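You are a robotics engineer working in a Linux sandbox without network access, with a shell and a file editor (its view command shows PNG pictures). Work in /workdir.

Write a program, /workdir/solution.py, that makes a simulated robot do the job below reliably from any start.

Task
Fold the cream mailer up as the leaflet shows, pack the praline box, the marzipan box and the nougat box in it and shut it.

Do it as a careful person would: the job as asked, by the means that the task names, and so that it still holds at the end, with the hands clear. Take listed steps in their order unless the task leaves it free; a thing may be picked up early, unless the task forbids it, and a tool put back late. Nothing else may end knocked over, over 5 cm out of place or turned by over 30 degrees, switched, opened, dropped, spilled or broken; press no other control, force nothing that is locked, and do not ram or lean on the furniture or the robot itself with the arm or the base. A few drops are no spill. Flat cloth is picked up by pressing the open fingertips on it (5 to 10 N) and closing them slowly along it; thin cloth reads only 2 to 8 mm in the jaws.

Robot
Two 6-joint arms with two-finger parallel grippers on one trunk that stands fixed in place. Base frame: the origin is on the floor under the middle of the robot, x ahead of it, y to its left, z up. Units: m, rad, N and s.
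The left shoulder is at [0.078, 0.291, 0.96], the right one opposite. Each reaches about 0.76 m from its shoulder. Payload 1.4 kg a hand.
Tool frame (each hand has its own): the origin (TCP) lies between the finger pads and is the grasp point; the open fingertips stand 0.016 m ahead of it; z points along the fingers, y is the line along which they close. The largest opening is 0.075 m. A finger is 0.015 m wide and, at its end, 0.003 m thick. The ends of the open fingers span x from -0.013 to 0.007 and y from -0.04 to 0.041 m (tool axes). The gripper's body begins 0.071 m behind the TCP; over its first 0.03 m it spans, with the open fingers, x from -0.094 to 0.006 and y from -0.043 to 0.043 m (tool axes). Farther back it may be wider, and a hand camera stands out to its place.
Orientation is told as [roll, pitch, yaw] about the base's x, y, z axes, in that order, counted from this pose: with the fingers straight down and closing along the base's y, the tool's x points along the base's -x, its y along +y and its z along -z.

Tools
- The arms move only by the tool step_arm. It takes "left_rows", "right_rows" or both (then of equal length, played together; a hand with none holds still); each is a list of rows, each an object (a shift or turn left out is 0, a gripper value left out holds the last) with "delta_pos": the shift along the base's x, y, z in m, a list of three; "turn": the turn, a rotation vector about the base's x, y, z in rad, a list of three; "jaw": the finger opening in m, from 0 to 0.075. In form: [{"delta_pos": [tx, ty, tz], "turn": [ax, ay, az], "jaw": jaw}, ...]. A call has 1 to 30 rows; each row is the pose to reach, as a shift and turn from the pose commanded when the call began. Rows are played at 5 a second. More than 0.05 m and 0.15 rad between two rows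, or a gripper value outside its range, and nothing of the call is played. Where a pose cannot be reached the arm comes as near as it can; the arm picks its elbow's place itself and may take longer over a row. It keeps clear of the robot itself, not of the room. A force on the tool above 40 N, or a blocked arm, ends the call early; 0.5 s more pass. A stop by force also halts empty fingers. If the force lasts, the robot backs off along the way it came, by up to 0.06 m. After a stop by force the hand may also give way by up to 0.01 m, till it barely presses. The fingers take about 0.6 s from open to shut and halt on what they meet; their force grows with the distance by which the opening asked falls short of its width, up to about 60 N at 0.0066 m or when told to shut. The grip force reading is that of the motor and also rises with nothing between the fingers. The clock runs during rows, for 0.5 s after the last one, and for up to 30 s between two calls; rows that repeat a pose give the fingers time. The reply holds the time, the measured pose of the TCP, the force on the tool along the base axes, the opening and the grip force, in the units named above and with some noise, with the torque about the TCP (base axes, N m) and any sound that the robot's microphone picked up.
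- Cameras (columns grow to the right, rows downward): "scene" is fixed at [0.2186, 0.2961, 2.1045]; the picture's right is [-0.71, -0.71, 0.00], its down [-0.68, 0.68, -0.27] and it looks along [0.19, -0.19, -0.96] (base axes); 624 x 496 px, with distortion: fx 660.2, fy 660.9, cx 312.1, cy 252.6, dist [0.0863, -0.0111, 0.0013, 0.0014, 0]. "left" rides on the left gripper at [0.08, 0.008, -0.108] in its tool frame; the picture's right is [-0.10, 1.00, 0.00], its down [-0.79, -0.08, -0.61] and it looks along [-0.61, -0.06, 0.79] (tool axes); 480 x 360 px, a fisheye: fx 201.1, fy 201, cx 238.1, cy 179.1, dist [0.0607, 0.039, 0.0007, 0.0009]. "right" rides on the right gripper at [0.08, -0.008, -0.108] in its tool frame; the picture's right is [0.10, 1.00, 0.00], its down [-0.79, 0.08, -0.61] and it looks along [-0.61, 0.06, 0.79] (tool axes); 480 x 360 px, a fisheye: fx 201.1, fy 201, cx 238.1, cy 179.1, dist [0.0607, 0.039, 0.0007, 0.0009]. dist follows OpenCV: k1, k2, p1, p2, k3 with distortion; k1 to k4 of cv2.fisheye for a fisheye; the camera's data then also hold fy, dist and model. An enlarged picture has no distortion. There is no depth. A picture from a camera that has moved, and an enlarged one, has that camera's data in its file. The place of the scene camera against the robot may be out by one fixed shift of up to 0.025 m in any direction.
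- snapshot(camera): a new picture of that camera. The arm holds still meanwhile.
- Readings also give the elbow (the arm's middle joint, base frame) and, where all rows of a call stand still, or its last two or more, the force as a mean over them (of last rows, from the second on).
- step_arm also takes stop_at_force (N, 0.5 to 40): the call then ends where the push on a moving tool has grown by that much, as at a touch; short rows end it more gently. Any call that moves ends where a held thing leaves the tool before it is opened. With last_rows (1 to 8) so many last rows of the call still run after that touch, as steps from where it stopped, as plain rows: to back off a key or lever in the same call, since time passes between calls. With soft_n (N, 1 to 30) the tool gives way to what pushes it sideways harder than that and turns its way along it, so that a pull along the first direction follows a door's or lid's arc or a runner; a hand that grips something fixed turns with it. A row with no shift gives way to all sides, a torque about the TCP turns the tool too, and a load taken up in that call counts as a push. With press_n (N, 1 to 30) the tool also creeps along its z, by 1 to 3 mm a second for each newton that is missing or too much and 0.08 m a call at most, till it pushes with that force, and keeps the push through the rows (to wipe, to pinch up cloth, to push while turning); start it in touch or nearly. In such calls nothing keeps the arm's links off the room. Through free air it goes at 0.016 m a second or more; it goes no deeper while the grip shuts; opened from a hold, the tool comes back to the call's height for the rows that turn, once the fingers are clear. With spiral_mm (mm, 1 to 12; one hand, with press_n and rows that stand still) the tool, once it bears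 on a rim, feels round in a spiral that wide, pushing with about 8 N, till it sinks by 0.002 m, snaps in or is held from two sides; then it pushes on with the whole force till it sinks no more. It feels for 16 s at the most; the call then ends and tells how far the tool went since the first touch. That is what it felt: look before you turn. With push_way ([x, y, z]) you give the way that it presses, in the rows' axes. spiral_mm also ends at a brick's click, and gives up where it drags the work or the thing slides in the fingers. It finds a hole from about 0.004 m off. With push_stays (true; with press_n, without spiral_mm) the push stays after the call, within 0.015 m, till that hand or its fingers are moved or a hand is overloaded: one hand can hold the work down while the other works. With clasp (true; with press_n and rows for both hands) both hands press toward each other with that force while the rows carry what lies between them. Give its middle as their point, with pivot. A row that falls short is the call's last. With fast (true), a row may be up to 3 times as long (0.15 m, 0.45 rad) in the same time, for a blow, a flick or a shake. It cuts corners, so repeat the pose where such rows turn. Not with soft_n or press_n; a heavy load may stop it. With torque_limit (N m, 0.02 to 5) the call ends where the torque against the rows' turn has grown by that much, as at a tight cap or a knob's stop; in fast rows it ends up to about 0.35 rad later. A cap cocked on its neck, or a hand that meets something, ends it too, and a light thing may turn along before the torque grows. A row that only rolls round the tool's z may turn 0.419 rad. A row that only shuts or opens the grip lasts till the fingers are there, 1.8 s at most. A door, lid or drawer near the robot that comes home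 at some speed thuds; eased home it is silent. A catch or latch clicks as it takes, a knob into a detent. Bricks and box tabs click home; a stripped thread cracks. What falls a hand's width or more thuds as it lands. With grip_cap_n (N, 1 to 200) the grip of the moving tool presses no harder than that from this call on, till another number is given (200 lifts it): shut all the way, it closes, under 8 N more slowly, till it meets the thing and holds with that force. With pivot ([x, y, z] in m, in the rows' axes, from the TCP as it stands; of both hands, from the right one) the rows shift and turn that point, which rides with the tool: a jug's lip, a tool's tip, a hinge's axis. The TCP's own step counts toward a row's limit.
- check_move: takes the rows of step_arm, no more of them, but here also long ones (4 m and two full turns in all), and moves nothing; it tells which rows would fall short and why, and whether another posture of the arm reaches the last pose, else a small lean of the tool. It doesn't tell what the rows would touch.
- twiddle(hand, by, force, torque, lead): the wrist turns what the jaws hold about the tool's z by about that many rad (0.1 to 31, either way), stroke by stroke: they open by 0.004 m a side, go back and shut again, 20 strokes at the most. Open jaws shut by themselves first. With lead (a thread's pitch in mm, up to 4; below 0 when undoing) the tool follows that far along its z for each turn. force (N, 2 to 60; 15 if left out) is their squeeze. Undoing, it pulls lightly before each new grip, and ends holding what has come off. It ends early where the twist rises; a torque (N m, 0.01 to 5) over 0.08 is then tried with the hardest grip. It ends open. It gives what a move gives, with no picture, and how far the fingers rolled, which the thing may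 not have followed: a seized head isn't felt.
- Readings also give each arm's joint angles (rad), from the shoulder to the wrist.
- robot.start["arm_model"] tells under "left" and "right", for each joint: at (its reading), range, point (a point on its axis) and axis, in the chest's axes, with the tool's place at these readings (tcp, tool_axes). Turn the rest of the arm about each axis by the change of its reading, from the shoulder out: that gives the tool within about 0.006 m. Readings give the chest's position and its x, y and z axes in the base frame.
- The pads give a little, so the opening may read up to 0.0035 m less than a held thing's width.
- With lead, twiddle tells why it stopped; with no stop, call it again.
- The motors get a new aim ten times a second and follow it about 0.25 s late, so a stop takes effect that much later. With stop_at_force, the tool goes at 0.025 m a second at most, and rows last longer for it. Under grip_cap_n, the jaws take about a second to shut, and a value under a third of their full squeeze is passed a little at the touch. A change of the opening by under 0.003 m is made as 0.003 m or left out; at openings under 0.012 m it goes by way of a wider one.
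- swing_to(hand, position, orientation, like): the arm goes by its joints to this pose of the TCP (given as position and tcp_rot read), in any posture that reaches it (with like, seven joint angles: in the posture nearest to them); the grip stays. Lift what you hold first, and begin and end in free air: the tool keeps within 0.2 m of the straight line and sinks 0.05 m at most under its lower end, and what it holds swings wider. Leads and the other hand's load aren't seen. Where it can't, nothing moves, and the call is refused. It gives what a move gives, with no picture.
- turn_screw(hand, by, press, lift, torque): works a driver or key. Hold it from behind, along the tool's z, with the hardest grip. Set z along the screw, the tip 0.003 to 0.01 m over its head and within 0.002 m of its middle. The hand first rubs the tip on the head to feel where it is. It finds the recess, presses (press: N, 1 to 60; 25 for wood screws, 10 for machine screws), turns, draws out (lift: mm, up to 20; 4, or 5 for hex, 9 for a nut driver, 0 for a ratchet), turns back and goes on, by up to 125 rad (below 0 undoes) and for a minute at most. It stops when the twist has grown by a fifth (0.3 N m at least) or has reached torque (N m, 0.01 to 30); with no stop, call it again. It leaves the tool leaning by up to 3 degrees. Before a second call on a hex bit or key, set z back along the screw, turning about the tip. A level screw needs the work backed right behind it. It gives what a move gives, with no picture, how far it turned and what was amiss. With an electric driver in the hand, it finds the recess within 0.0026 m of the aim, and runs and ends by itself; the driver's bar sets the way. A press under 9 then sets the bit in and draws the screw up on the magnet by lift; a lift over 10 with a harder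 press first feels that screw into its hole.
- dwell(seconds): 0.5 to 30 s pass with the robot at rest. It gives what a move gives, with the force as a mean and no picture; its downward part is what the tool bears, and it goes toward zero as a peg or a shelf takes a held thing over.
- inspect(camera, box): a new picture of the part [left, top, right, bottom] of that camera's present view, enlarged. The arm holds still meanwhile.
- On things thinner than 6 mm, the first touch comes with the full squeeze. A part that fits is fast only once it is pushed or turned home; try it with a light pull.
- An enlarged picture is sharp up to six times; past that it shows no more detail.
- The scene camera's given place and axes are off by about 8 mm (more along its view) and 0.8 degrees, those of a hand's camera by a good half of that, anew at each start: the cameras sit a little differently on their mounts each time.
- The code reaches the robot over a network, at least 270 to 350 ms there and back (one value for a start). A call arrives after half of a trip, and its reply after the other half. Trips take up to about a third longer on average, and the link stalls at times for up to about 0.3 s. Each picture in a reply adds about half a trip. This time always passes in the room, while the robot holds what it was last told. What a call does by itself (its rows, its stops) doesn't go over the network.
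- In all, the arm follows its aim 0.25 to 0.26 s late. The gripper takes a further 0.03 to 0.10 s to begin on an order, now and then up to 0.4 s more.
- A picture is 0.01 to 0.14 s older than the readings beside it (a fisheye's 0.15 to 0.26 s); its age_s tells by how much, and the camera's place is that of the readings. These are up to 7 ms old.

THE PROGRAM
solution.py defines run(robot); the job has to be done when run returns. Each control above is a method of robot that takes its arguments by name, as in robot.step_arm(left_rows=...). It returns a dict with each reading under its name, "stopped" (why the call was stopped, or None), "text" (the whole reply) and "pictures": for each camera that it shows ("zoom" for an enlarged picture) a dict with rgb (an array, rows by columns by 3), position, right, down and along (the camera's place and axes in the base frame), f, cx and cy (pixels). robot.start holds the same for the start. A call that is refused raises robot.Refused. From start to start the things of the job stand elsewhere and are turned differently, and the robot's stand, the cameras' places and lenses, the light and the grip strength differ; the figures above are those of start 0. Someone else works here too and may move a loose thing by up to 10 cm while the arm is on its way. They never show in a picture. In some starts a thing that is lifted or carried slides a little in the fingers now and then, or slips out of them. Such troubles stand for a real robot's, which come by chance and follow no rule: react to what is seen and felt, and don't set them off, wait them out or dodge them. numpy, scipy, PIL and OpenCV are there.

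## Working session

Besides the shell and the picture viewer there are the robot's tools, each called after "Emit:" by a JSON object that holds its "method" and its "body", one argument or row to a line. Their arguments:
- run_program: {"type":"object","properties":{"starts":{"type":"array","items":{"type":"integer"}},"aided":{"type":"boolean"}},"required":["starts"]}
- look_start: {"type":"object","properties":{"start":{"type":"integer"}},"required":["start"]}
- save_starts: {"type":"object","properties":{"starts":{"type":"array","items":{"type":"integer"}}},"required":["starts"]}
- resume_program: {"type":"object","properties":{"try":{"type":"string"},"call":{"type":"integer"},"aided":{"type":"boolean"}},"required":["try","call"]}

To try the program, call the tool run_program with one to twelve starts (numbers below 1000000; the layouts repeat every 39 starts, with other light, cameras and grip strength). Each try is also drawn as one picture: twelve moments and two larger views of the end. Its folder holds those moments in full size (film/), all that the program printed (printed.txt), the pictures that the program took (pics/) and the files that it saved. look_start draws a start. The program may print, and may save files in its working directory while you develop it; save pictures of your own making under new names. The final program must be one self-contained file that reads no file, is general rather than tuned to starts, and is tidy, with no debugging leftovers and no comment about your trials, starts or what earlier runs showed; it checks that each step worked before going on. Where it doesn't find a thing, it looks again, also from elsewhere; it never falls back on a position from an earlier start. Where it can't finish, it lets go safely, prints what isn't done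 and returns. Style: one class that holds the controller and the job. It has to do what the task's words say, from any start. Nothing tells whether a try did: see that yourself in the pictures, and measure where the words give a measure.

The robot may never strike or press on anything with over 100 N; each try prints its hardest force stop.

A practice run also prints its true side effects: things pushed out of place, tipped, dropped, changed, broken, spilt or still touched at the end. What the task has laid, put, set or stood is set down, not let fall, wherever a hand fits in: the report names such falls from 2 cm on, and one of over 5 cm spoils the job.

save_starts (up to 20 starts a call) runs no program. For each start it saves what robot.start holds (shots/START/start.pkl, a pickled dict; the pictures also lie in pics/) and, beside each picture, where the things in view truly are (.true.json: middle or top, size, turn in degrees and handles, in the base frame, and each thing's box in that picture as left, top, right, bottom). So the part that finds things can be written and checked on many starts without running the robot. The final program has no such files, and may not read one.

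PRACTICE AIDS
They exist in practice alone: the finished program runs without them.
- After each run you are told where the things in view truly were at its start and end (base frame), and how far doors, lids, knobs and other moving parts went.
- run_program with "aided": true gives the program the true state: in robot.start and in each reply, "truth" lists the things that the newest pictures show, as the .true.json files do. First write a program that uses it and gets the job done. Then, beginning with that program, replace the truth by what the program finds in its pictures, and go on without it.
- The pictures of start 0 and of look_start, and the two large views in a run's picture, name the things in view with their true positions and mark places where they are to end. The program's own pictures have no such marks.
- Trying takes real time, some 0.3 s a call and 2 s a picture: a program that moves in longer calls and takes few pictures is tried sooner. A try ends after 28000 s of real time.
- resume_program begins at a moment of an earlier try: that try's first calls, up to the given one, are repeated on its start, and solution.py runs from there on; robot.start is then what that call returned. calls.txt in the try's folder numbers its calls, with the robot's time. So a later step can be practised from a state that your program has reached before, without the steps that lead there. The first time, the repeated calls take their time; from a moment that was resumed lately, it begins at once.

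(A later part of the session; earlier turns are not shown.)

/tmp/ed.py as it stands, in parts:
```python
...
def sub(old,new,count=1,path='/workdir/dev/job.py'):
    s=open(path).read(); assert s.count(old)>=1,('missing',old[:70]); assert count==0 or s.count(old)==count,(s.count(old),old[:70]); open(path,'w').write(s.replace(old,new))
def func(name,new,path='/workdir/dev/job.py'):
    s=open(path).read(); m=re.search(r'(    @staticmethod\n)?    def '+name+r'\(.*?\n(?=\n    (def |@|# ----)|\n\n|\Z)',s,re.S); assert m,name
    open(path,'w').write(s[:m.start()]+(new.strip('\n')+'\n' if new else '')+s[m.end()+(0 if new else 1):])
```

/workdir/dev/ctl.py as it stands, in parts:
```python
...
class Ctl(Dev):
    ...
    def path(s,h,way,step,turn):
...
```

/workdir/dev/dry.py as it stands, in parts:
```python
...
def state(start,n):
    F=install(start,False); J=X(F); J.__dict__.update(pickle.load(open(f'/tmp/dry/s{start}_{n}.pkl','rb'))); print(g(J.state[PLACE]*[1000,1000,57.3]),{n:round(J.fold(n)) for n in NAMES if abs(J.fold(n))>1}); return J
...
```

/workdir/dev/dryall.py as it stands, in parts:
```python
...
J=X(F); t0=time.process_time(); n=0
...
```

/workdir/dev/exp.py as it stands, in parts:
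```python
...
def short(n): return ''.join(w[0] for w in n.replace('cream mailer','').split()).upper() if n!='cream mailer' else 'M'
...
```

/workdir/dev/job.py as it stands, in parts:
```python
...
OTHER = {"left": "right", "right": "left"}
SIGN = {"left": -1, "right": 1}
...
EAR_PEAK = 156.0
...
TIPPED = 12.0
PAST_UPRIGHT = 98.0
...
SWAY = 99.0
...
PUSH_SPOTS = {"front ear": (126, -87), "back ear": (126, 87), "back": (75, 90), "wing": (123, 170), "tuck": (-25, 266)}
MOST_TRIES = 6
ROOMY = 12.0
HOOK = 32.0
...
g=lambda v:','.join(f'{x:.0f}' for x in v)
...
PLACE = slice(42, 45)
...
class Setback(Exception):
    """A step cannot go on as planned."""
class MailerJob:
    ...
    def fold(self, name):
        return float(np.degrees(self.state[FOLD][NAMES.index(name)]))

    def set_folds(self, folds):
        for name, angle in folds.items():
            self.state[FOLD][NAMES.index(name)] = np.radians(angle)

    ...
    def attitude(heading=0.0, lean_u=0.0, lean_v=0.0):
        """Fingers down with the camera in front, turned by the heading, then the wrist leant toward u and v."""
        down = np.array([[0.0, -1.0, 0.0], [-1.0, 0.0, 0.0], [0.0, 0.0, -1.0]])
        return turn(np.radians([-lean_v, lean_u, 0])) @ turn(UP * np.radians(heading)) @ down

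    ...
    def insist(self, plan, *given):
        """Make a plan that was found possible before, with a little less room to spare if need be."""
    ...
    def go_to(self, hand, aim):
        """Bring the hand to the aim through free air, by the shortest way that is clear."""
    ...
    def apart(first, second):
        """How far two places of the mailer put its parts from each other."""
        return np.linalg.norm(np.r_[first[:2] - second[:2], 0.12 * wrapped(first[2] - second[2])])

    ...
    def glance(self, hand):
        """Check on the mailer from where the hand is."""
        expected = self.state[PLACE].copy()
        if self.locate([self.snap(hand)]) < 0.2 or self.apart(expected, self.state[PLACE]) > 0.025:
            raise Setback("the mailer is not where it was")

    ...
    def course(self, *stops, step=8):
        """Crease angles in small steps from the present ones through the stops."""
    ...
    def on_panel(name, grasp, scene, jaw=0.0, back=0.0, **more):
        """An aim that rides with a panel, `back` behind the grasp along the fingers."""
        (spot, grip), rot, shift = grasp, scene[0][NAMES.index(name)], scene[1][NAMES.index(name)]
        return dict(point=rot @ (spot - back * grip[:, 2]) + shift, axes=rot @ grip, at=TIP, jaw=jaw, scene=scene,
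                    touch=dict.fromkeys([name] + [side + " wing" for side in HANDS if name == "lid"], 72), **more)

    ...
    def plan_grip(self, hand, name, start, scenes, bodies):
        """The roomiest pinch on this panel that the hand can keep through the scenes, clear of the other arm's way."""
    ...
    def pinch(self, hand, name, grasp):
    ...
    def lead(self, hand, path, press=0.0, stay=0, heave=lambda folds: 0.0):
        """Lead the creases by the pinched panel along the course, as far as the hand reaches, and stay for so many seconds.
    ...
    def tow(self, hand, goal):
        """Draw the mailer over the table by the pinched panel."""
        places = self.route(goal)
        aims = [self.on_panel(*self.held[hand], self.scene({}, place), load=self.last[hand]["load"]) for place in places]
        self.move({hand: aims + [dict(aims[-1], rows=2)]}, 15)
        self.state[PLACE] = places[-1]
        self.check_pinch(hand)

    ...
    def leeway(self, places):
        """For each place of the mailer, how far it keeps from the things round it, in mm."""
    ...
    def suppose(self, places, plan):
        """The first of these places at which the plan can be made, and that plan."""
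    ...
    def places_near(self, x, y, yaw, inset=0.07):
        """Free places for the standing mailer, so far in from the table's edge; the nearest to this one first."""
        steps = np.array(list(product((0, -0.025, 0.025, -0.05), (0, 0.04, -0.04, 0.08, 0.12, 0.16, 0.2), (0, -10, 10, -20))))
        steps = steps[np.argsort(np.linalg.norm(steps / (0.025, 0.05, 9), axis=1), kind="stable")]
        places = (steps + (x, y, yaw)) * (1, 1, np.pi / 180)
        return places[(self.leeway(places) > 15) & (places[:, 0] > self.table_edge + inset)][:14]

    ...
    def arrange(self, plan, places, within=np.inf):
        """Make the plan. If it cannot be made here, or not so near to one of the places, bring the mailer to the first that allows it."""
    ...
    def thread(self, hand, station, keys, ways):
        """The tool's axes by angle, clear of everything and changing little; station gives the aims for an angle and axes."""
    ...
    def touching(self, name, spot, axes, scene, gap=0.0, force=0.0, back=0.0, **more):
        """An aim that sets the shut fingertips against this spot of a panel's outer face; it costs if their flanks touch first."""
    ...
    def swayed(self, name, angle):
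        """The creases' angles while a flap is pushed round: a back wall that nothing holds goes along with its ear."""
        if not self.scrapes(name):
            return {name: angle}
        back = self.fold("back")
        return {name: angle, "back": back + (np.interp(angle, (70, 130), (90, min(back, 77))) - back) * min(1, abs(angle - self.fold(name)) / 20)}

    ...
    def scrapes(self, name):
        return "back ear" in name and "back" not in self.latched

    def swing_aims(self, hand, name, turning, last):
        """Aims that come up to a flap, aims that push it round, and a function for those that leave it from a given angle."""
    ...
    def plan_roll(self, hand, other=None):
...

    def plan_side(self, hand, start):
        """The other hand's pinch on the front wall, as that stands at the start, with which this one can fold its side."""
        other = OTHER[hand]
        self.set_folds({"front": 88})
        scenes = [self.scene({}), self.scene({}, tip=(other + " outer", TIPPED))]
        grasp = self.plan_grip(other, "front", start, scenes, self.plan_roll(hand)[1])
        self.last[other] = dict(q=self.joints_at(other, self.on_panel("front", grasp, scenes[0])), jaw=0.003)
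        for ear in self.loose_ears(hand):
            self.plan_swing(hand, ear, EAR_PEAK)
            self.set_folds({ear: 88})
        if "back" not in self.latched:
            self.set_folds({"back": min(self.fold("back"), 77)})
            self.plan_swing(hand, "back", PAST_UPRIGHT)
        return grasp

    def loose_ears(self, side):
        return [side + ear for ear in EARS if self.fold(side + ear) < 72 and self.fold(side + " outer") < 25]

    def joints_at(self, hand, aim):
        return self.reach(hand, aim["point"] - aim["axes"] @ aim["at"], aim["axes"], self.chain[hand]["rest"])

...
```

```bash
cd /workdir && sed -n 1928,1990p dev/job.py && sed -n 2230,2583p dev/job.py
```

```text
            turning = Slerp(keys[i:i + 2], Rotation.from_matrix(axes[[first, second]]))
            return not self.bodies(hand, [station(angle, turning(angle).as_matrix())[0] for angle in np.linspace(*keys[i:i + 2], 7)[1:-1]], other)

        links = np.array([apart] * (len(keys) - 1))
        for _ in range(300):
            total, before = tolls[0], []
            for link, toll in zip(links, tolls[1:]):
                sums = total[:, None] + link
                total, before = sums.min(0) + toll, [sums.argmin(0)] + before
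            if total.min() == np.inf:
                break
            picks = [total.argmin()]
            for best in before:
                picks.insert(0, best[picks[0]])
            faults = [link for link in zip(range(len(links)), picks, picks[1:]) if blocked(*link)]
            if not faults:
                return Slerp(keys, Rotation.from_matrix(axes[picks]))
            links[tuple(np.transpose(faults))] = np.inf
        raise Setback(f"the {hand} hand finds no way round")

    def touching(self, name, spot, axes, scene, gap=0.0, force=0.0, back=0.0, **more):
        """An aim that sets the shut fingertips against this spot of a panel's outer face; it costs if their flanks touch first."""
        rot, shift, axes = scene[0][NAMES.index(name)], scene[1][NAMES.index(name)], self.basis() @ axes
        depth = (HAND - TIP) @ axes.T @ rot[:, 2]
        tip, flank = depth[HAND[:, 2] > 0.015].max(), depth[HAND[:, 2] > 0.004].max()
        return dict(point=rot @ np.r_[np.array(spot) / 1000, -HALF_CARD - gap / 1000 - tip] + shift - back * axes[:, 2], axes=axes, at=TIP,
                    jaw=0.0, load=np.r_[force * rot[:, 2], 0, 0, 0], scene=scene, cost=2000 * (flank - tip),
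                    touch={part: 24 for part in NAMES if name in (part, PANELS[part][0])}, **more)

    def swayed(self, name, angle):
        """The creases' angles while a flap is pushed round: a back wall that nothing holds goes along with its ear."""
        if not self.scrapes(name):
            return {name: angle}
        back = self.fold("back")
        return {name: angle, "back": back + (np.interp(angle, (70, 130), (90, min(back, 77))) - back) * min(1, abs(angle - self.fold(name)) / 20)}

    def plan_swing(self, hand, name, last):
        """The tool's axes, by the flap's angle, for pushing it round its crease with the shut fingertips."""
        first = self.fold(name)
        scene = cache(lambda angle, back=None: self.scene(self.swayed(name, angle) | ({"back": back} if back else {})))
        ways = [(np.hypot(lean_u, lean_v) / 30, self.attitude(heading, SIGN[hand] * lean_u, lean_v))
                for heading in range(-120, 121, 30) for lean_u in (0, 15, 28, 40, 52, 66) for lean_v in (-54, -38, -24, -12, 0, 12)]

        def station(angle, axes):
            spot = self.push_spot(hand, name, angle)
            if angle == first:
                return [dict(self.touching(*spot, axes, scene(angle), 19, back=back), touch={}) for back in (0, 0.02, 0.045)]
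            aim = self.touching(*spot, axes, scene(angle))
            return [aim] + [dict(aim, scene=scene(angle, back)) for back in (SWAY,) if self.scrapes(name) and angle < 75]

        return self.thread(hand, station, np.linspace(first, last, 2 + int((last - first) / 24)), ways)

    def push_spot(self, hand, name, angle=0.0):
        """The panel, and the spot on it, by which this hand pushes a crease round. The back wall goes along with a flat wing.

        The ear of a loose back wall is pushed low down at first: the wall leans in, and the ear's corner drags on the floor."""
        panel = hand + " wing" if name == "back" and self.fold(hand + " wing") < 25 else name
        u, v = PUSH_SPOTS[panel.removeprefix(hand + " ")]
        return panel, np.array([SIGN[hand] * u, np.interp(angle, (65, 125), (77, 98)) if self.scrapes(name) else v])

    def scrapes(self, name):
        return "back ear" in name and "back" not in self.latched

    def corner_aims(self, u, heading, lean_u):
        """Aims that draw the lid forward with one fingertip on its tuck, take its corner between both, lower it into the box and leave it.

        Only the tuck's spring keeps the lid shut, so the tuck is folded no farther than it takes to get it in."""
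        first, rest, (k, j) = self.fold("lid"), self.fold("tuck"), map(NAMES.index, ("tuck", "lid"))

        def at(lid, tuck, gap=0.0, back=0.0, share=0.0, **more):
            folds, lean = {"lid": lid, "tuck": tuck}, np.clip(lid + tuck / 2 - 90, 0, 31)
            (rots, shifts), axes, slope = self.scene(folds), self.attitude(heading, lean_u, -lean), 180 - lid - tuck + lean
            jaw = 3 + gap + HOOK * max(cosd(slope) < 0, sind(slope) + cosd(slope) * np.tan(np.radians(max(0, lid - lean))))
            tip = self.local(rots[k] @ (u / 1000, 0.2212 + HOOK / 1000, -HALF_CARD) + shifts[k]) - back * axes[:, 2]
            force = share * rots[j] @ (0, -np.interp(tuck, (90, 115), (3, 1.5)), min(1, (lid - first) / 12)) @ self.basis()
            return self.aim(tip, axes, jaw, force, at=(0, -np.sign(axes[1, 1]) * jaw / 2, 16), ease=True,
                            scene=(rots, shifts), touch={"lid": 50, "tuck": 50}, folds=folds, pace=7, **more)

        bent = max(rest + 6, 88)
        stops = np.array([(first, rest), (min(first + 12, max(first, 26)), bent), (max(first, 30), max(bent, 96)), (46, TUCKED), (CAUGHT, TUCKED)])
        parts = np.cumsum(np.r_[0, np.linalg.norm(np.diff(stops, axis=0) / (6, 9), axis=1)])
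        path = [[np.interp(part, parts, column) for column in stops.T] for part in np.linspace(0, parts[-1], 2 + int(parts[-1]))]
        gap = lambda lid, tuck: np.interp(lid + tuck, (105, 140), (10, 0))
        come = [at(first, rest, gap(first, rest) + 2, back) for back in (55, 8)]
        work = [at(lid, tuck, gap(lid, tuck), share=min(1, count / 2)) for count, (lid, tuck) in enumerate(path)]
        return come, work, [at(CAUGHT, 104, 8, back, rows=4) for back in (6, 60)]

    def lid_aims(self, spot, axes, first):
        """Aims that come down on the lid where it stands at this first angle, and press it shut."""
        def at(lid, gap=0.0, force=0.0, **more):
            aim = self.touching("lid", spot, axes, self.scene(folds := {"lid": lid, "tuck": 180 - lid}), gap, force, folds=folds, pace=6, **more)
            return dict(aim, touch=dict.fromkeys(["lid", "left wing", "right wing"], 24))

        land = [at(first, 14, back=0.04), at(first, 14), at(first + 4, 0, 1)]
        return land, [at(lid, 0, 3, rows=3) for lid in np.linspace(first, 90, 5)[1:]], [at(90, 0, 10, rows=8)]

    def plan_press(self, hand, first, other, least=-np.inf):
        """Where and how this hand presses on the lid, and what that way is worth; None if none is worth more than the least."""
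        s, best = SIGN[hand], (least, None)
        for lean_u, lean_v, u, heading in product((10, 20, 30, 40), (0, -12, 12), (50, 62), range(-120, 121, 30)):
            cost, press = (u - 50) / 8 + np.hypot(lean_u, lean_v) / 5, ((s * u, 178), self.attitude(heading, s * lean_u, lean_v), first)
            if ROOMY - cost > best[0] and (clear := self.bodies(hand, sum(self.lid_aims(*press), [])[::2], other)):
                best = max(best, (clear[0] - cost, press), key=lambda way: way[0])
        return best

    def plan_shut(self):
        """The hand that takes the lid's corner and how, and where and how the other one presses on the lid."""
        found, best = [], (-np.inf, None)
        for hand, u, heading, lean_u in product(HANDS, (12, 27, 42), (90, -90), (0, 10, 20)):
            way = (SIGN[hand] * u, heading, SIGN[hand] * lean_u)
            come, work, leave = self.corner_aims(*way)
            if clear := self.bodies(hand, come + work[:-1:3] + work[-1:] + leave):
                cramp = max(0, self.joints_at(hand, work[-1])[2] - 2.1)
                found.append((clear[0] / 2 - u / 10 - lean_u / 4 - 15 * cramp, hand, way, cKDTree(np.concatenate(clear[1][-3:]))))
        for worth, hand, way, other in sorted(found, key=lambda way: -way[0])[:6]:
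            more, press = self.plan_press(OTHER[hand], CAUGHT, other, best[0] - worth)
            if press:
                best = (worth + more, (hand, way, press))
        if best[1] is None:
            raise Setback("the hands find no way to shut the lid")
        return best[1]

    def shut(self):
        """Lower the lid by its corner with the tuck folded in, and press it down with the other hand."""
        hand, way, press = self.arrange(self.plan_shut, self.box_places)
        print('shut', hand, way, press[0], g(-100 * press[1][:, 2]), g(100 * press[1][:, 0]))
        other = OTHER[hand]
        self.go_to(hand, self.corner_aims(*way)[0][0])
        self.glance(hand)
        come, work, leave = self.corner_aims(*way)
        self.steer(hand, come)
        draw = [aim for aim in work if aim["folds"]["tuck"] < 108]
        for stretch in filter(None, (draw[:6], draw[6:], work[len(draw):])):
            self.steer(hand, stretch, 2, trimmed=True, within=4, tries=1, cap=GENTLE)
            self.peak(hand, "", stretch[-1]["folds"])
            self.glance(other)
        land, push, home = self.lid_aims(*press)
        self.go_to(other, land[0])
        self.steer(other, land[:2])
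        self.steer(other, land[2:], trimmed=True, within=3, tries=1)
        self.peak(other, "", {})
        self.move({hand: leave, other: push}, trimmed=True)
        self.peak(hand, "", {})
        self.hold_shut(other, home)

    def hold_shut(self, hand, home):
        """Bear on the lid till its crease has settled, and note by the finger's height how far it has gone down."""
        self.move({hand: home}, trimmed=True)
        self.peak(hand, "", {})
        self.reading = self.robot.dwell(seconds=SETTLE)
        place, axes = self.pose(hand)
        self.felt = min(90, 88 - np.degrees((place + axes @ TIP - home[-1]["point"])[2] / 0.06))
        self.set_folds({"lid": self.felt})
        self.let_go(hand)

    def press_lid(self):
        """Press down a lid that stands ajar with its tuck in the box."""
        first = min(self.fold("lid"), 84)
        ways = [(hand, press) for hand in HANDS if (press := self.plan_press(hand, first, self.obstacle(OTHER[hand]))[1])]
        if not ways:
            raise Setback("the hands cannot get at the lid")
        hand, press = ways[(self.tries["pressing the lid shut"] - 1) % len(ways)]
        land, push, home = self.lid_aims(*press)
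        self.go_to(hand, land[0])
        self.steer(hand, land[:2])
        self.move({hand: land[2:] + push}, trimmed=True)
        self.hold_shut(hand, [dict(aim, load=1.5 * aim["load"]) for aim in home])

    # ---- packing ----

    def pick_aims(self, name, way):
        """Aims that bring the open fingers down on both long sides of a treat box, in the middle of any narrow gap beside it."""
        (centre, yaw, half), (twist, pitch, roll, shift) = self.blocks[name], way
        frame, others = turn(UP * (yaw + np.radians(twist))), [other for other in TREATS if other in self.blocks and other != name]
        axes, point = frame @ self.attitude(0, roll, -pitch), centre + frame @ (0, shift / 1000, GRIP_HEIGHT - half[2])
        edges = [middle + CUBOID[0] * size @ turn(UP * angle).T for middle, angle, size in map(self.blocks.get, others)]
        u, v, _ = ((np.reshape(edges, (-1, 3)) - point) @ frame).T
        reach = half[0] * abs(cosd(twist)) + 0.015 * abs(sind(twist))
        left, right = (np.clip(((s * u)[(s * u > 0) & (np.abs(v) < 0.028)].min(initial=1) - reach - 0.0025) / 2, 0.001, 0.0095) for s in (-1, 1))
        point, jaw = point + frame[:, 0] * (right - left) / 2, min(2 * reach + left + right, 0.075)
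        return [dict(point=point + 0.7 * back * (UP - 0.5 * axes[:, 2]), axes=axes, at=TIP, jaw=jaw, scene=self.scene({}), spare=min(left, right),
                     touch=dict.fromkeys(others, 40) | {name: 50, "board": 14}) for back in (0.085, 0.03, 0)]

    def place_aims(self, name, way, lean, pitch):
        """Aims that set a carried treat box down on the mailer's floor beside the last one, and that take the fingers out again."""
        width, axes, scene, (slot, aside) = 2000 * TREATS[name][0], self.attitude(0, lean, -pitch), self.scene({}), SLOT[name]
        spot = np.array([slot + aside, 4.0 + way[3], 2.5 + 1000 * GRIP_HEIGHT + width / 2 * abs(sind(lean)) + 25 * abs(sind(pitch - way[1]))])
        steps = [(height * sind(lean) / 2, -0.08 * height, height) for height in (95, 55, 22, 0)]
        way_in = [self.aim(spot + step, axes, width, scene=scene, touch={"floor": 14}) for step in steps + [(-aside, 0, 0)]]
        way_out = [self.aim(spot + step - (aside * 2 / 3, 0, 0), axes, width + 5, scene=scene, touch={"floor": 14}) for step in steps[::-1]]
        return way_in, way_out

    def plan_pick(self, name):
        """The right hand's grip for a treat box, as square to it as the arm's reach and the other boxes allow."""
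        def cost(way):
            return abs(wrapped(np.radians(2 * way[0]))) * 3.6 + abs(way[1] - 27) / 7 + abs(way[2]) / 4 + abs(way[3]) / 6

        twists, best = [flip + twist for flip in (0, 180) for twist in (0, 12, -12, 24, -24, 36, -36)], (np.inf, None)
        for way in sorted(product(twists, (27, 20, 34, 41), (0, 8, -8, 16, -16, 24, -24), (0, 12, -12)), key=cost):
            if cost(way) < best[0] and (way[1] < 40 or way[3] > 0):
                aims = self.pick_aims(name, way)
                total = cost(way) + 1500 * max(0, 0.005 - aims[0]["spare"])
                if total < best[0] and self.bodies("right", aims[::-1]):
                    best = (total, way)
        if best[1] is None:
            raise Setback(f"the hand cannot take the {name}")
        return best[1]

    def plan_place(self, name, way):
        """How the hand leans sideways and forward to set a box down that it has taken in this way."""
        best = (-np.inf, None)
        for lean, pitch in product(range(-18, 19, 3), (20, 24, 27, 31, 34)):
            cost = abs(lean) / 4 + abs(pitch - way[1]) / 2
            if 5 - cost > best[0] and abs(pitch - way[1]) < 15:
                way_in, way_out = self.place_aims(name, way, lean, pitch)
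                if clear := self.bodies("right", way_in[2:4] + way_out):
                    best = max(best, (min(clear[0], 5) - cost, (lean, pitch)), key=lambda way: way[0])
        if best[1] is None:
            raise Setback(f"the hand cannot set the {name} down in the mailer")
        return best[1]

    def pack(self, name):
        """Take a treat box by its long sides, set it down in the mailer and see that it lies there."""
        self.park("left")
        if self.tries[f"packing the {name}"] > 1 and self.look_inside(name):
            return
        if not self.find_treat(name):
            if name not in self.laid:
                raise Setback(f"the {name} is nowhere to be seen")
            return self.note_packed(name)
        way = self.insist(self.plan_pick, name)
        leans = self.arrange(lambda: self.plan_place(name, way), self.box_places)
        print(name, way, leans)
        self.go_to("right", self.pick_aims(name, way)[0])
        eye = self.check_treat(name, 0.03)
        self.steer("right", self.pick_aims(name, way)[1:2], within=1.5)
        self.feel_under(name, way, self.check_treat(name, 0.012) if self.tries[f"packing the {name}"] < 4 else eye)
        self.carry(name, way, leans)
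        self.look_inside(name)

    def check_treat(self, name, within):
        """See from where the hand is that a treat's box still lies about where it did. Gives the camera's place."""
        before, view = self.blocks[name], self.snap("right")
        if name not in self.spot_treats(view, 0.36) or self.apart(*(np.r_[box[0][:2], box[1]] for box in (before, self.blocks[name]))) > within:
            raise Setback(f"the {name} is not where it was")
        print('moved', g(1000 * (self.blocks[name][0] - before[0])))
        return view["place"]

    def note_packed(self, name):
        self.packed.add(name)
        self.blocks.pop(name, None)

    def feel_under(self, name, way, eye):
        """Lower the open fingers beside a box to what it lies on, and correct its place along the line of sight by that height."""
        (_, near, on), (centre, yaw, half) = self.pick_aims(name, way), self.blocks[name]
        lowest = ((HAND + on["jaw"] * HAND_SIDE) @ on["axes"][2]).min()
        self.steer("right", [near], within=1.5, tries=1, trimmed=True)
        for depth, most in ((0.004, 0.015), (0.013, 0.011), (0.024, 0.011)):
            down = dict(on, point=on["point"] - depth * UP)
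            self.move({"right": [down, dict(down, rows=2)]}, 6, True)
            lower = self.pose("right")[0][2] + lowest + 0.001 - (centre[2] - half[2])
            self.peak("right", "", {"lower": 1000 * lower})
            if lower > most:
                raise Setback(f"the fingers have come down on the {name}")
            if depth > GRIP_HEIGHT and lower > -0.002 and self.tries[f"packing the {name}"] % 2:
                break
        self.blocks[name] = (centre + (centre - eye) * min(lower, 0.003) / (centre - eye)[2], yaw, half)

    def look_inside(self, name):
        """Look into the mailer, and note this treat as packed if its place there shows its colour."""
        spots = np.array(list(product(range(SLOT[name][0] - 16, SLOT[name][0] + 17, 2), range(-16, 35, 2), [20])))
        for ahead in (0, 12):
            if not self.get_to("right", self.vantage("right", self.world(np.array([0, 45, 0])), 0.19, ahead, 0)):
                continue
            self.locate([view := self.snap("right")])
            (rots, shifts), k = self.frames(), NAMES.index("lid")
            card = self.tints_at(view, np.array(list(product(np.linspace(-0.06, 0.06, 9), np.linspace(0.13, 0.2, 8), [0]))) @ rots[k].T + shifts[k])
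            tints = self.tints_at(view, np.array([self.world(spot) for spot in spots]))
            if len(card) < 10 or len(tints) < 100:
                continue
            print('   inside', len(card), len(tints), g(100 * np.percentile(tints - np.median(card), (25, 50, 75))))
            if np.mean((tints - np.median(card)) / TINTS[name] > 1) > 0.35:
                self.note_packed(name)
                return True
        return False

    def tints_at(self, view, points):
        """Green against red, on a log scale, at those of the points that the picture shows."""
        pixels = project(view, points)
        shown = (self.pixel_values(view["free"], pixels) > 0) & (self.crossings(*self.frames(), view["place"], points).min(0) > 0.99)
        shade = np.log(sample(view["smooth"], pixels[None])[0] + 12)[shown]
        return shade[:, 1] - shade[:, 0]

    def carry(self, name, way, leans):
        """Grip the box between the fingers and bring it into the mailer; if that fails, put it back."""
        over, near, on = self.pick_aims(name, way)
        self.steer("right", [on], trimmed=True, within=1.5, tries=2)
        self.carried, (centre, yaw, half) = name, self.blocks.pop(name)
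        self.cargo = TIP + (centre - on["point"] + CUBOID[0, ::2] * (half + 0.008) @ turn(UP * (yaw + np.radians(way[0]))).T) @ on["axes"]
        try:
            self.move({"right": [dict(on, jaw=0.0, rows=9)]}, trimmed=True)
            self.peak("right", "", {})
            self.check_grip(name)
            self.move({"right": [dict(near, jaw=0.0), dict(over, jaw=0.0)]}, 10)
            self.check_grip(name)
            self.go_to("right", dict(self.place_aims(name, way, *leans)[0][0], jaw=0.0))
            self.check_grip(name)
            self.glance("right")
            way_in, way_out = self.place_aims(name, way, *leans)
            self.steer("right", [dict(aim, jaw=0.0) for aim in way_in[:3]], 1, within=1.5)
            self.steer("right", [dict(aim, jaw=0.0, rows=3) for aim in way_in[3:]], 1, within=2.5, tries=2, trimmed=True)
            self.peak("right", "", {})
            self.check_grip(name)
            self.carried, centre, yaw = None, np.r_[way_in[4]["point"][:2], TABLE + 2 * HALF_CARD + half[2]], self.state[PLACE][2]
            self.laid.add(name)
            self.move({"right": [dict(way_out[0], rows=4)] + way_out[1:]}, 10, True)
        except Setback:
            if self.carried:
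                self.move({"right": [dict(jaw=0.0, rows=7)]})
            if self.carried and self.gripping("right"):
                self.go_to("right", dict(over, jaw=0.0))
                self.steer("right", [dict(near, jaw=0.0), dict(on, jaw=0.0)], 1, tries=0)
                self.move({"right": [dict(on, rows=5), near, over]}, 10, True)
            raise
        finally:
            self.carried, self.blocks[name] = None, (centre, yaw, half)

    def check_grip(self, name):
        if abs(self.reading["right_width"] - 2 * TREATS[name][0]) > 0.012:
            raise Setback(f"the {name} is not in the hand")

    # ---- the job ----

    def height_of(self, name):
        """How high a flap's outer edge is above the table, in mm."""
        (rots, shifts), k, (out, reach, middle) = self.frames(), NAMES.index(name), outer_edge(name)
        return self.local(rots[k] @ (middle + reach * out) / 1000 + shifts[k])[2]

    def next_step(self):
        """What is to be done next, by how the mailer was seen to be: its name, its method and what that is given."""
        sides = [side for side in HANDS[::-1] if side + " outer" not in self.latched]
        self.stood = max(self.stood, self.fold("back"))
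        if len(sides) == 2 and self.stood < 76:
            if self.height_of("right wing") < 34:
                return "raising the wing", self.raise_wing
            return "raising the back wall", self.raise_back
        if len(sides) == 2 and self.fold("front") < 44:
            return ("creasing the front wall", self.crease_front) if self.fold("front") < 18 else ("raising the front wall", self.push_front)
        for side in sides:
            if OTHER[side] not in self.held:
                return f"holding the front wall for the {side} side", self.take_front, side
            for ear in self.loose_ears(side):
                return f"turning the {ear} in", self.swing_flap, side, ear, EAR_PEAK
            if self.rolled(side):
                return f"pressing the {side} side home", self.press_side, side
            return f"rolling the {side} side up", self.roll_side, side
        for name in TREATS:
            if name not in self.packed:
                return f"packing the {name}", self.pack, name
        if self.fold("lid") > CAUGHT - 2 and self.tries["shutting the lid"]:
            return ("pressing the lid shut", self.press_lid) if min(self.fold("lid"), self.felt + self.tries["pressing the lid shut"]) < 87 else None
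        for hand in HANDS:
            if self.loose_flaps(hand):
                return f"folding the {self.loose_flaps(hand)[0]}", self.fold_flaps, hand
        return "shutting the lid", self.shut

    def let_go_of_all(self):
        """Draw both hands back along their fingers and up; one that pinches the card opens and goes first."""
        for hand in sorted(HANDS, key=lambda hand: hand not in self.held):
            place, axes = self.true_pose(hand, self.last[hand]["q"])
            tip, jaw = place + axes @ TIP, OPEN if hand in self.held else max(self.last[hand]["jaw"], self.reading[hand + "_width"] + 0.01 * self.gripping(hand))
            self.set_folds(self.sprung())
            self.held.pop(hand, None)
            back, aside = -0.045 * axes[:, 2], np.array([0, -0.05 * SIGN[hand], 0])
            for step in [0 * back, back, back + 0.06 * UP, back + 0.09 * UP + aside] * bool(tip[2] < TABLE + 0.17):
                try:
                    self.move({hand: [dict(point=tip + step, axes=axes, jaw=min(jaw, 0.075), rows=4)]}, 12)
                except Setback:
                    continue

    def work(self):
        """Take step after step, each checked by a look at what has come of it. Gives what is left undone, if anything."""
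        blind = 0
        while True:
            doing, blind = "looking at the mailer", blind + 1
            try:
                self.look()
                blind = 0
                if not (step := self.next_step()):
                    return None
                doing, method, *given = step
                self.tries[doing] += 1
                if self.tries[doing] > MOST_TRIES:
                    return doing
                self.note(doing)
                method(*given)
            except Setback as setback:
                print(f"Setback in {doing}: {setback}.")
                self.let_go_of_all()
                self.tries["setbacks"] += 1
                if self.tries["setbacks"] > 4 * MOST_TRIES or blind > 2:
                    return doing

    def do(self):
        """Do the job. Where it cannot be finished, let go and tell what is left."""
        undone = "finding the mailer and the treats"
        for _ in range(3):
            try:
                self.survey()
            except Setback as setback:
                print(f"Setback in {undone}: {setback}.")
                self.let_go_of_all()
            else:
                undone = self.work()
                break
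        self.let_go_of_all()
        print(f"Not done: {undone}, and all that follows it." if undone else "The mailer is folded, packed and shut.")
```

```bash
cd /workdir && cat dev/ed.py && cat /tmp/s2.py && cat dev/batch.sh && grep -n "plan_swing\|push_spot\|swing_aims" dev/job.py dev/exp.py dev/dry*.py
```

```text
import re
def sub(old,new,count=1,path='/workdir/dev/job.py'):
    s=open(path).read(); assert s.count(old)>=1,('missing',old[:70]); assert count==0 or s.count(old)==count,(s.count(old),old[:70]); open(path,'w').write(s.replace(old,new))
def func(name,new,path='/workdir/dev/job.py'):
    s=open(path).read(); m=re.search(r'(    @staticmethod\n)?    def '+name+r'\(.*?\n(?=\n    (def |@|# ----)|\n\n|\Z)',s,re.S); assert m,name
    open(path,'w').write(s[:m.start()]+(new.strip('\n')+'\n' if new else '')+s[m.end()+(0 if new else 1):])
import sys; sys.path.insert(0,'/workdir/dev')
from dry import *
s=int(sys.argv[1]); J=state(s,4); start=J.scene({})
def plan(start):
    hand,other='right','left'; o=''
    J.set_folds({'front':88}); scenes=[J.scene({}),J.scene({},tip=(other+' outer',TIPPED))]
    try: w,b=J.plan_roll(hand); o+=f'roll{w} '
    except Setback: o+='NOROLL '; b=[]
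    try: grasp=J.plan_grip(other,'front',start,scenes,b); o+='grip '
    except Setback:
        try: grasp=J.plan_grip(other,'front',scenes[0],scenes,b); o+='grip-here '
        except Setback: return o+'NOGRIP'
    J.last[other]=dict(q=J.joints_at(other,J.on_panel('front',grasp,scenes[0])),jaw=0.003)
    for ear in J.loose_ears(hand):
        try: J.plan_swing(hand,ear,EAR_PEAK); o+='ear '
        except Setback: o+='NO'+short(ear)+' '
        J.set_folds({ear:88})
    J.set_folds({'back':77})
    try: J.plan_swing(hand,'back',PAST_UPRIGHT); o+='nudge'
    except Setback: o+='NONUDGE'
    return o
for p in eval(sys.argv[2]):
    P=np.array(p)*[1e-3,1e-3,np.pi/180]
    print(p,round(J.leeway(P[None])[0]),J.suppose([P],lambda:plan(start))[1],flush=True)
#!/bin/bash
export OMP_NUM_THREADS=1 OPENBLAS_NUM_THREADS=1; mkdir -p /tmp/out
for s in "$@"; do nice python3 /workdir/dev/dryall.py $s > /tmp/out/$s.txt 2>&1; done
dev/job.py:1964:    def plan_swing(self, hand, name, last):
dev/job.py:1972:            spot = self.push_spot(hand, name, angle)
dev/job.py:1980:    def push_spot(self, hand, name, angle=0.0):
dev/job.py:1991:    def swing_aims(self, hand, name, turning, last):
dev/job.py:1994:        lever = (self.push_spot(hand, name)[1] - PANELS[name][1]) @ outer_edge(name)[0][:2] / 1000
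dev/job.py:2001:            aim = self.touching(*self.push_spot(hand, name, angle), axes, self.scene(folds), gap, share * (push + drag), back, folds=folds, pace=9)
dev/job.py:2015:        turning = self.insist(self.plan_swing, hand, name, last)
dev/job.py:2017:        self.go_to(hand, self.swing_aims(hand, name, turning, last)[0][0])
dev/job.py:2019:        come, work, leave = self.swing_aims(hand, name, turning, last)
dev/job.py:2135:            self.plan_swing(hand, ear, EAR_PEAK)
dev/job.py:2139:            self.plan_swing(hand, "back", PAST_UPRIGHT)
dev/job.py:2199:            away = [self.touching(*self.push_spot(hand, name), self.attitude(0, SIGN[hand] * 50, -20), scene) for name, scene in scenes]
dev/job.py:2203:                self.plan_swing(hand, name, FLAPS[name][1])
```

```bash
cd /workdir && cat > /tmp/e1.py <<'EOF'
import sys; sys.path.insert(0,'/workdir/dev')
from ed import *
sub('''MOST_TRIES = 6
''','''# Where the push on a loose back wall's ear may begin: the nearer to the floor, the less the ear's corner drags there.
EAR_LOWS = (77, 87, 100)
MOST_TRIES = 6
''')
func('plan_swing','''
    def plan_swing(self, hand, name, last, lows=EAR_LOWS):
        """The tool's axes, by the flap's angle, for pushing it round its crease with the shut fingertips, and where the push begins."""
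        first = self.fold(name)
        scene = cache(lambda angle, back=None: self.scene(self.swayed(name, angle) | ({"back": back} if back else {})))
        ways = [(np.hypot(lean_u, lean_v) / 30, self.attitude(heading, SIGN[hand] * lean_u, lean_v))
                for heading in range(-120, 121, 30) for lean_u in (0, 15, 28, 40, 52, 66) for lean_v in (-54, -38, -24, -12, 0, 12)]

        def station(angle, axes):
            spot = self.push_spot(hand, name, angle, low)
            if angle == first:
                return [dict(self.touching(*spot, axes, scene(angle), 19, back=back), touch={}) for back in (0, 0.02, 0.045)]
            aim = self.touching(*spot, axes, scene(angle))
            return [aim] + [dict(aim, scene=scene(angle, back)) for back in (SWAY,) if self.scrapes(name) and angle < 75]

        for low in lows if self.scrapes(name) else lows[:1]:
            with suppress(Setback):
                return self.thread(hand, station, np.linspace(first, last, 2 + int((last - first) / 24)), ways), low
        raise Setback(f"the {hand} hand finds no way to push the {name} round")
''')
func('push_spot','''
    def push_spot(self, hand, name, angle=0.0, low=EAR_LOWS[0]):
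        """The panel, and the spot on it, by which this hand pushes a crease round. The back wall goes along with a flat wing."""
        panel = hand + " wing" if name == "back" and self.fold(hand + " wing") < 25 else name
        u, v = PUSH_SPOTS[panel.removeprefix(hand + " ")]
        return panel, np.array([SIGN[hand] * u, np.interp(angle, (65, 125), (low, 98)) if self.scrapes(name) else v])
''')
sub('def swing_aims(self, hand, name, turning, last):','def swing_aims(self, hand, name, last, turning, low):')
sub('self.touching(*self.push_spot(hand, name, angle), axes, self.scene(folds), gap','self.touching(*self.push_spot(hand, name, angle, low), axes, self.scene(folds), gap')
sub('''        turning = self.insist(self.plan_swing, hand, name, last)
        print('swing',name,*[g(-100*r[:,2]) for r in turning(turning.times).as_matrix()])
        self.go_to(hand, self.swing_aims(hand, name, turning, last)[0][0])
        self.glance(hand)
        come, work, leave = self.swing_aims(hand, name, turning, last)''','''        way = self.insist(self.plan_swing, hand, name, last)
        print('swing',name,way[1],*[g(-100*r[:,2]) for r in way[0](way[0].times).as_matrix()])
        self.go_to(hand, self.swing_aims(hand, name, last, *way)[0][0])
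        self.glance(hand)
        come, work, leave = self.swing_aims(hand, name, last, *way)''')
sub('def plan_side(self, hand, start):','def plan_side(self, hand, start, lows):')
sub('self.plan_swing(hand, ear, EAR_PEAK)\n','self.plan_swing(hand, ear, EAR_PEAK, lows)\n')
EOF
python3 /tmp/e1.py; sed -n '/    def insist/,/    def get_to/p' dev/job.py; cat dev/dryall.py; export OMP_NUM_THREADS=1; cat > /tmp/s4.py <<'EOF'
import sys; sys.path.insert(0,'/workdir/dev')
from dry import *
import time
s=int(sys.argv[1]); J=state(s,4); start=J.scene({})
print('here',J.state[PLACE]*[1000,1000,57.3],'edge',J.table_edge)
x,y,yaw=np.array(list(product(np.arange(0.335,0.42,0.0125),np.arange(0.11,0.31,0.015),np.radians(np.arange(-110,-55,7.5))))).T
P=np.c_[x,y,yaw]; L=J.leeway(P); P=P[(L>13)&(P[:,0]>J.table_edge+0.07)]
ear=(P[:,0]+1j*P[:,1])+np.exp(1j*P[:,2])*(0.126+0.054j)
d=np.abs(ear-(0.06-0.3j)); P=P[np.argsort(d)]; d=np.sort(d)
def plan(start):
    hand,other='right','left'; o=''
    J.set_folds({'front':88}); scenes=[J.scene({}),J.scene({},tip=(other+' outer',TIPPED))]
    try: w,b=J.plan_roll(hand); o+=f'roll{w} '
    except Setback: o+='NOROLL '; b=[]
    try: grasp=J.plan_grip(other,'front',start,scenes,b); o+='grip '
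    except Setback:
        try: grasp=J.plan_grip(other,'front',scenes[0],scenes,b); o+='grip-here '
        except Setback: return o+'NOGRIP'
    J.last[other]=dict(q=J.joints_at(other,J.on_panel('front',grasp,scenes[0])),jaw=0.003)
    for ear in J.loose_ears(hand):
        try: o+=f'ear{J.plan_swing(hand,ear,EAR_PEAK)[1]} '
        except Setback: o+='NO'+short(ear)+' '
        J.set_folds({ear:88})
    J.set_folds({'back':77})
    try: J.plan_swing(hand,'back',PAST_UPRIGHT); o+='nudge'
    except Setback: o+='NONUDGE'
    return o
for p,dd in list(zip(P,d))[:int(sys.argv[2]):int(sys.argv[3])]:
    t=time.time(); print(np.round(p*[1000,1000,57.3]),round(dd*1000),round(J.leeway(p[None])[0]),J.suppose([p],lambda:plan(start))[1],round(time.time()-t),flush=True)
EOF
(timeout 300 python3 /tmp/s4.py 22 40 2 > /tmp/o22.txt 2>&1 &); timeout 300 python3 /tmp/s4.py 2 40 2; cat /tmp/o22.txt
```

```text
    def insist(self, plan, *given):
        """Make a plan that was found possible before, with a little less room to spare if need be."""
        daring = self.daring
        try:
            return plan(*given)
        except Setback:
            self.daring = 4.0
            return plan(*given)
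        finally:
            self.daring = daring

    def go_to(self, hand, aim):
        """Bring the hand to the aim through free air, by the shortest way that is clear."""
        def detours(axes):
            return [np.zeros(3), 0.06 * UP, -0.06 * axes[:, 2], 0.13 * UP, 0.08 * UP - 0.09 * axes[:, 2], np.array([0, -0.08 * SIGN[hand], 0.025])]

        place, axes = self.true_pose(hand, self.last[hand]["q"])
        scene, other, best = self.scene({}), self.obstacle(OTHER[hand]), (np.inf, [dict(aim, swing=True)])
        middle = (place + aim["point"]) / 2
        vias = [None] + [np.array([middle[0] + x, middle[1] - SIGN[hand] * y, TABLE + z]) for x, y, z in VIAS]
        for via, (rise, fall) in product(vias, sorted(product(detours(axes), detours(aim["axes"])), key=np.linalg.norm)):
            if best[0] < 3 or via is not None and np.linalg.norm([rise, fall]) > 0.1:
                continue
            way = [dict(point=place + axes @ TIP + rise)] * bool(rise.any())
            way += [] if via is None else [dict(point=via, axes=self.leant(hand, via), swing=True)]
            way += [dict(aim, point=aim["point"] + fall, swing=True)] + [aim] * bool(fall.any())
            try:
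                rows = self.plan(hand, way, 30)
            except Setback:
                continue
            joints, cost = np.concatenate([np.linspace(a["q"], b["q"], 3)[1:] for a, b in zip(rows, rows[1:])]), 0.01 * len(rows)
            for i, q in enumerate(joints):
                wanted = min(1.5 * i, 1.5 * (len(joints) - 1 - i), 9)
                room = self.room(self.body(hand, q, rows[1 + i // 2]["jaw"]), scene, aim.get("touch", {}) if wanted < 9 else {}, other)
                if self.carried and hand == "right":
                    place_now, axes_now = self.true_pose(hand, q)
                    room = min(room, self.room(place_now + self.cargo @ axes_now.T, scene, {}, other))
                cost += max(0, wanted - min(room, self.own_room(hand, q)))
                if cost > best[0]:
                    break
            else:
                best = (cost, way)
        if best[0] > 40: print('  tight way', hand, round(best[0], 0))
        if best[0] > 150:
            raise Setback(f"the {hand} hand finds no free way")
        self.travel({hand: [dict(aim, pace=20 if self.carried else 30) for aim in best[1]]})

    def get_to(self, hand, aim):
import sys; sys.path.insert(0,'/workdir/dev')
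from dry import *
import cProfile, pstats
"""dryall.py START [step-number] [check] [prof]"""
start=int(sys.argv[1]); F=install(start,'check' in sys.argv); os.makedirs('/tmp/dry',exist_ok=True); os.chdir('/tmp/dry')
job.MOST_TRIES=1
if 'v' in sys.argv: verbose()
J=X(F); t0=time.process_time(); n=0
def note(s,d):
    global n; n+=1
    pickle.dump({k:v for k,v in s.__dict__.items() if k!='robot'},open(f'/tmp/dry/s{start}_{n}.pkl','wb'))
    print(f"== {n} {d} sim {F.clock:.0f} cpu {time.process_time()-t0:.0f} at {g(s.state[PLACE]*[1000,1000,57.3])}",flush=True)
X.note=note
if len(sys.argv)>2 and sys.argv[2].isdigit(): J.__dict__.update(pickle.load(open(f'/tmp/dry/s{start}_{sys.argv[2]}.pkl','rb'))); n=int(sys.argv[2])-1
else: J.survey()
pr=cProfile.Profile()
if 'prof' in sys.argv: pr.enable()
print('LEFT:',J.work(),f'sim {F.clock:.0f} cpu {time.process_time()-t0:.0f}')
if 'prof' in sys.argv: pr.disable(); pstats.Stats(pr).strip_dirs().sort_stats('cumtime').print_stats(32)
420,280,-92 {'front': 61, 'back': 91, 'lid': -31, 'right back ear': -38, 'right wing': -2, 'left back ear': -38}
here [420. 280. -92.] edge 0.256
[ 335.  215. -110.] 472 23 NOROLL grip NORFE NORBE nudge 2
[ 335.  230. -110.] 484 33 NOROLL grip NORFE NORBE nudge 2
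[ 335.  245. -110.] 496 44 NOROLL grip NORFE NORBE nudge 2
[ 348.  245. -110.] 504 36 NOROLL grip NORFE NORBE nudge 2
[ 335.  260. -110.] 509 54 NOROLL grip NORFE NORBE nudge 2
[ 348.  260. -110.] 516 46 NOROLL grip NORFE NORBE nudge 2
[ 373.  245. -110.] 519 17 NOROLL grip NORFE NORBE nudge 2
[ 335.  275. -110.] 521 54 NOROLL grip NORFE NORBE nudge 2
[ 348.  260. -103.] 528 23 NOROLL grip NORFE NORBE nudge 2
[ 373.  260. -110.] 531 27 NOROLL grip NORFE NORBE nudge 3
[ 335.  290. -110.] 534 54 NOROLL grip NORFE NORBE nudge 2
[ 360.  260. -103.] 536 14 NOROLL grip NORFE NORBE nudge 2
[ 348.  275. -103.] 540 33 NOROLL grip NORFE NORBE nudge 2
[ 373.  275. -110.] 543 37 NOROLL grip NORFE NORBE nudge 3
[335. 275. -95.] 547 22 NOROLL grip NORFE NORBE nudge 3
[ 360.  275. -103.] 548 23 NOROLL grip NORFE NORBE nudge 3
[ 385.  275. -110.] 550 28 NOROLL grip NORFE NORBE nudge 3
[ 348.  305. -110.] 553 67 NOROLL grip NORFE NORBE nudge 3
[ 373.  290. -110.] 555 47 NOROLL grip NORFE NORBE nudge 3
[ 398.  275. -110.] 558 18 NOROLL grip NORFE NORBE nudge 3
420,280,-92 {'front': 61, 'back': 91, 'lid': -31, 'right back ear': -38, 'right wing': -2, 'left back ear': -38}
here [420. 280. -92.] edge 0.162
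[ 335.  185. -110.] 448 21 NOROLL grip NORFE NORBE nudge 2
[ 335.  200. -110.] 460 26 NOROLL grip NORFE NORBE nudge 2
[ 335.  215. -110.] 472 34 NOROLL grip NORFE NORBE nudge 2
[ 348.  215. -110.] 480 24 NOROLL grip NORFE NORBE nudge 2
[ 335.  215. -103.] 485 17 NOROLL grip NORFE NORBE nudge 2
[ 348.  230. -110.] 492 30 NOROLL grip NORFE NORBE nudge 2
[ 335.  230. -103.] 497 20 NOROLL grip NORFE NORBE nudge 2
[ 348.  245. -110.] 504 35 NOROLL grip NORFE NORBE nudge 2
[ 335.  260. -110.] 509 48 NOROLL grip NORFE NORBE nudge 2
[ 348.  260. -110.] 516 40 NOROLL grip NORFE NORBE nudge 2
[ 335.  260. -103.] 521 25 NOROLL grip NORFE NORBE nudge 2
[ 360.  260. -110.] 523 28 NOROLL grip NORFE NORBE nudge 2
[ 348.  275. -110.] 528 42 NOROLL grip NORFE NORBE nudge 2
[ 335.  275. -103.] 533 37 NOROLL grip NORFE NORBE nudge 3
[335. 260. -95.] 535 23 NOROLL grip NORFE NORBE nudge 3
[ 360.  260. -103.] 536 22 NOROLL grip NORFE NORBE nudge 3
[ 348.  275. -103.] 540 37 NOROLL grip NORFE NORBE nudge 3
[348. 260. -95.] 542 23 NOROLL grip NORFE NORBE nudge 3
[ 373.  260. -103.] 543 22 NOROLL grip NORFE NORBE nudge 3
```

```bash
cd /workdir && export OMP_NUM_THREADS=1; sed -i 's/np.arange(-110,-55,7.5)/np.arange(-90,-55,7.5)/' /tmp/s4.py; (timeout 400 python3 /tmp/s4.py 22 40 2 > /tmp/o22.txt 2>&1 &); timeout 400 python3 /tmp/s4.py 2 40 2; sleep 20; cat /tmp/o22.txt
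```

```text
420,280,-92 {'front': 61, 'back': 91, 'lid': -31, 'right back ear': -38, 'right wing': -2, 'left back ear': -38}
here [420. 280. -92.] edge 0.256
[348. 275. -90.] 564 14 NOROLL grip NORFE NORBE nudge 3
[360. 275. -90.] 572 15 NOROLL grip NORFE NORBE nudge 3
[348. 290. -90.] 576 24 NOROLL grip NORFE NORBE nudge 3
[348. 275. -83.] 580 14 roll(5, -29, 36) grip-here ear77 ear77 nudge 5
[360. 290. -90.] 584 25 NOROLL grip NORFE NORBE nudge 4
[385. 275. -90.] 588 17 NOROLL grip NORFE NORBE nudge 3
[348. 305. -90.] 588 34 NOROLL grip NORFE NORBE nudge 4
[373. 290. -90.] 591 26 NOROLL grip NORFE NORBE nudge 3
[360. 305. -90.] 596 35 NOROLL grip NORFE NORBE nudge 4
[373. 275. -83.] 596 14 NOROLL grip NORFE NORBE nudge 3
[385. 290. -90.] 599 27 NOROLL grip NORFE NORBE nudge 4
[335. 290. -75.] 602 27 NOROLL grip NORFE NORBE nudge 3
[373. 305. -90.] 603 36 NOROLL grip NORFE NORBE nudge 4
[385. 275. -83.] 604 13 NOROLL grip NORFE NORBE nudge 3
[373. 215. -60.] 605 16 roll(-5, -22, 28) grip-here ear77 NORBE nudge 4
[398. 290. -90.] 607 27 NOROLL grip NORFE NORBE nudge 4
[373. 290. -83.] 608 23 NOROLL grip NORFE NORBE nudge 3
[348. 290. -75.] 609 23 NOROLL grip NORFE NORBE nudge 3
[385. 260. -75.] 610 14 roll(-5, -29, 28) grip-here ear77 ear100 nudge 7
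[410. 185. -60.] 611 18 roll(-5, -22, 28) grip-here ear77 NORBE nudge 4
420,280,-92 {'front': 61, 'back': 91, 'lid': -31, 'right back ear': -38, 'right wing': -2, 'left back ear': -38}
here [420. 280. -92.] edge 0.162
[335. 260. -90.] 545 25 roll(5, -22, 20) NOGRIP 1
[335. 275. -90.] 557 40 NOROLL grip NORFE NORBE nudge 3
[335. 260. -83.] 561 25 roll(5, -22, 28) grip-here ear77 ear77 nudge 5
[373. 260. -90.] 568 25 roll(-5, -29, 20) NOGRIP 1
[335. 290. -90.] 569 55 NOROLL grip NORFE NORBE nudge 3
[335. 275. -83.] 573 38 NOROLL grip NORFE NORBE nudge 3
[385. 260. -90.] 576 25 roll(-5, -29, 20) NOGRIP 1
[335. 260. -75.] 578 22 roll(-15, -22, 28) grip-here ear77 ear100 nudge 7
[348. 275. -83.] 580 37 roll(5, -29, 20) grip-here ear77 ear77 nudge 5
[360. 290. -90.] 584 55 NOROLL grip NORFE NORBE nudge 4
[373. 260. -83.] 585 22 roll(-5, -29, 28) grip-here ear77 ear100 nudge 7
[348. 260. -75.] 586 22 roll(-5, -22, 36) grip-here ear77 ear100 nudge 7
[360. 275. -83.] 588 37 roll(-5, -29, 28) grip-here ear77 ear87 nudge 6
[335. 275. -75.] 590 37 roll(-15, -22, 28) grip-here ear77 ear100 nudge 7
[348. 290. -83.] 592 52 NOROLL grip NORFE NORBE nudge 4
[410. 260. -90.] 593 25 NOROLL grip NORFE NORBE nudge 3
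[335. 260. -68.] 596 26 roll(-5, -22, 36) grip-here ear77 ear100 nudge 7
[398. 275. -90.] 596 40 NOROLL grip NORFE NORBE nudge 3
[335. 305. -83.] 597 67 NOROLL grip NORFE NORBE nudge 4
[385. 290. -90.] 599 55 NOROLL grip NORFE NORBE nudge 4
```

```bash
cd /workdir && cat > /tmp/e2.py <<'EOF'
import sys; sys.path.insert(0,'/workdir/dev')
from ed import *
func('take_front','''
    def slanted_places(self, side):
        """Free places with this side turned a little away from the robot, in fine steps; the nearest to that side's arm first."""
        x, y, slant = np.array(list(product(np.arange(0.335, 0.42, 0.0125), np.arange(0.11, 0.31, 0.01), (6, 10, 15, 21)))).T
        places = np.c_[x, y, np.radians(SIGN[side] * slant - 90)]
        ears = x + 1j * y + np.exp(1j * places[:, 2]) * (SIGN[side] * 0.126 + 0.054j)
        places = places[np.argsort(np.abs(ears - self.chain[side]["points"][0][:2] @ [1, 1j]))]
        return places[(self.leeway(places) > 12) & (places[:, 0] > self.table_edge + 0.07)][:24]

    def take_front(self, side):
        """Hold the front wall upright with the other hand, at a place where this side can be folded."""
        hand, start, usual = OTHER[side], self.scene({}), list(self.places_near(0.395, 0.11, -90))
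        try:
            place, grasp = self.suppose(usual + [self.state[PLACE].copy()], lambda: self.plan_side(side, start, EAR_LOWS[:1]))
        except Setback:
            grasp = self.arrange(lambda: self.plan_side(side, self.scene({}), EAR_LOWS), lambda: usual[:5] + list(self.slanted_places(side)))
            place = self.state[PLACE].copy()
        print('side', place * [1000, 1000, 57.3], grasp[0] * 1000, grasp[1][:, 2])
        self.pinch(hand, "front", grasp)
        if self.apart(place, self.state[PLACE]) > 0.008:
            self.lead(hand, self.course({"front": 88}), 1)
            self.tow(hand, place)
        self.lead(hand, self.course({"front": 88}), 8)
''')
EOF
python3 /tmp/e2.py; export OMP_NUM_THREADS=1; (timeout 500 python3 dev/dryall.py 22 4 > /tmp/o22.txt 2>&1 &); timeout 500 python3 dev/dryall.py 2 4 2>&1 | grep -v "^#\|^  " | cut -c1-150; grep -v "^#\|^  " /tmp/o22.txt | cut -c1-150
```

```text
LEFT: holding the front wall for the right side sim 4 cpu 0
LEFT: holding the front wall for the right side sim 4 cpu 0
```

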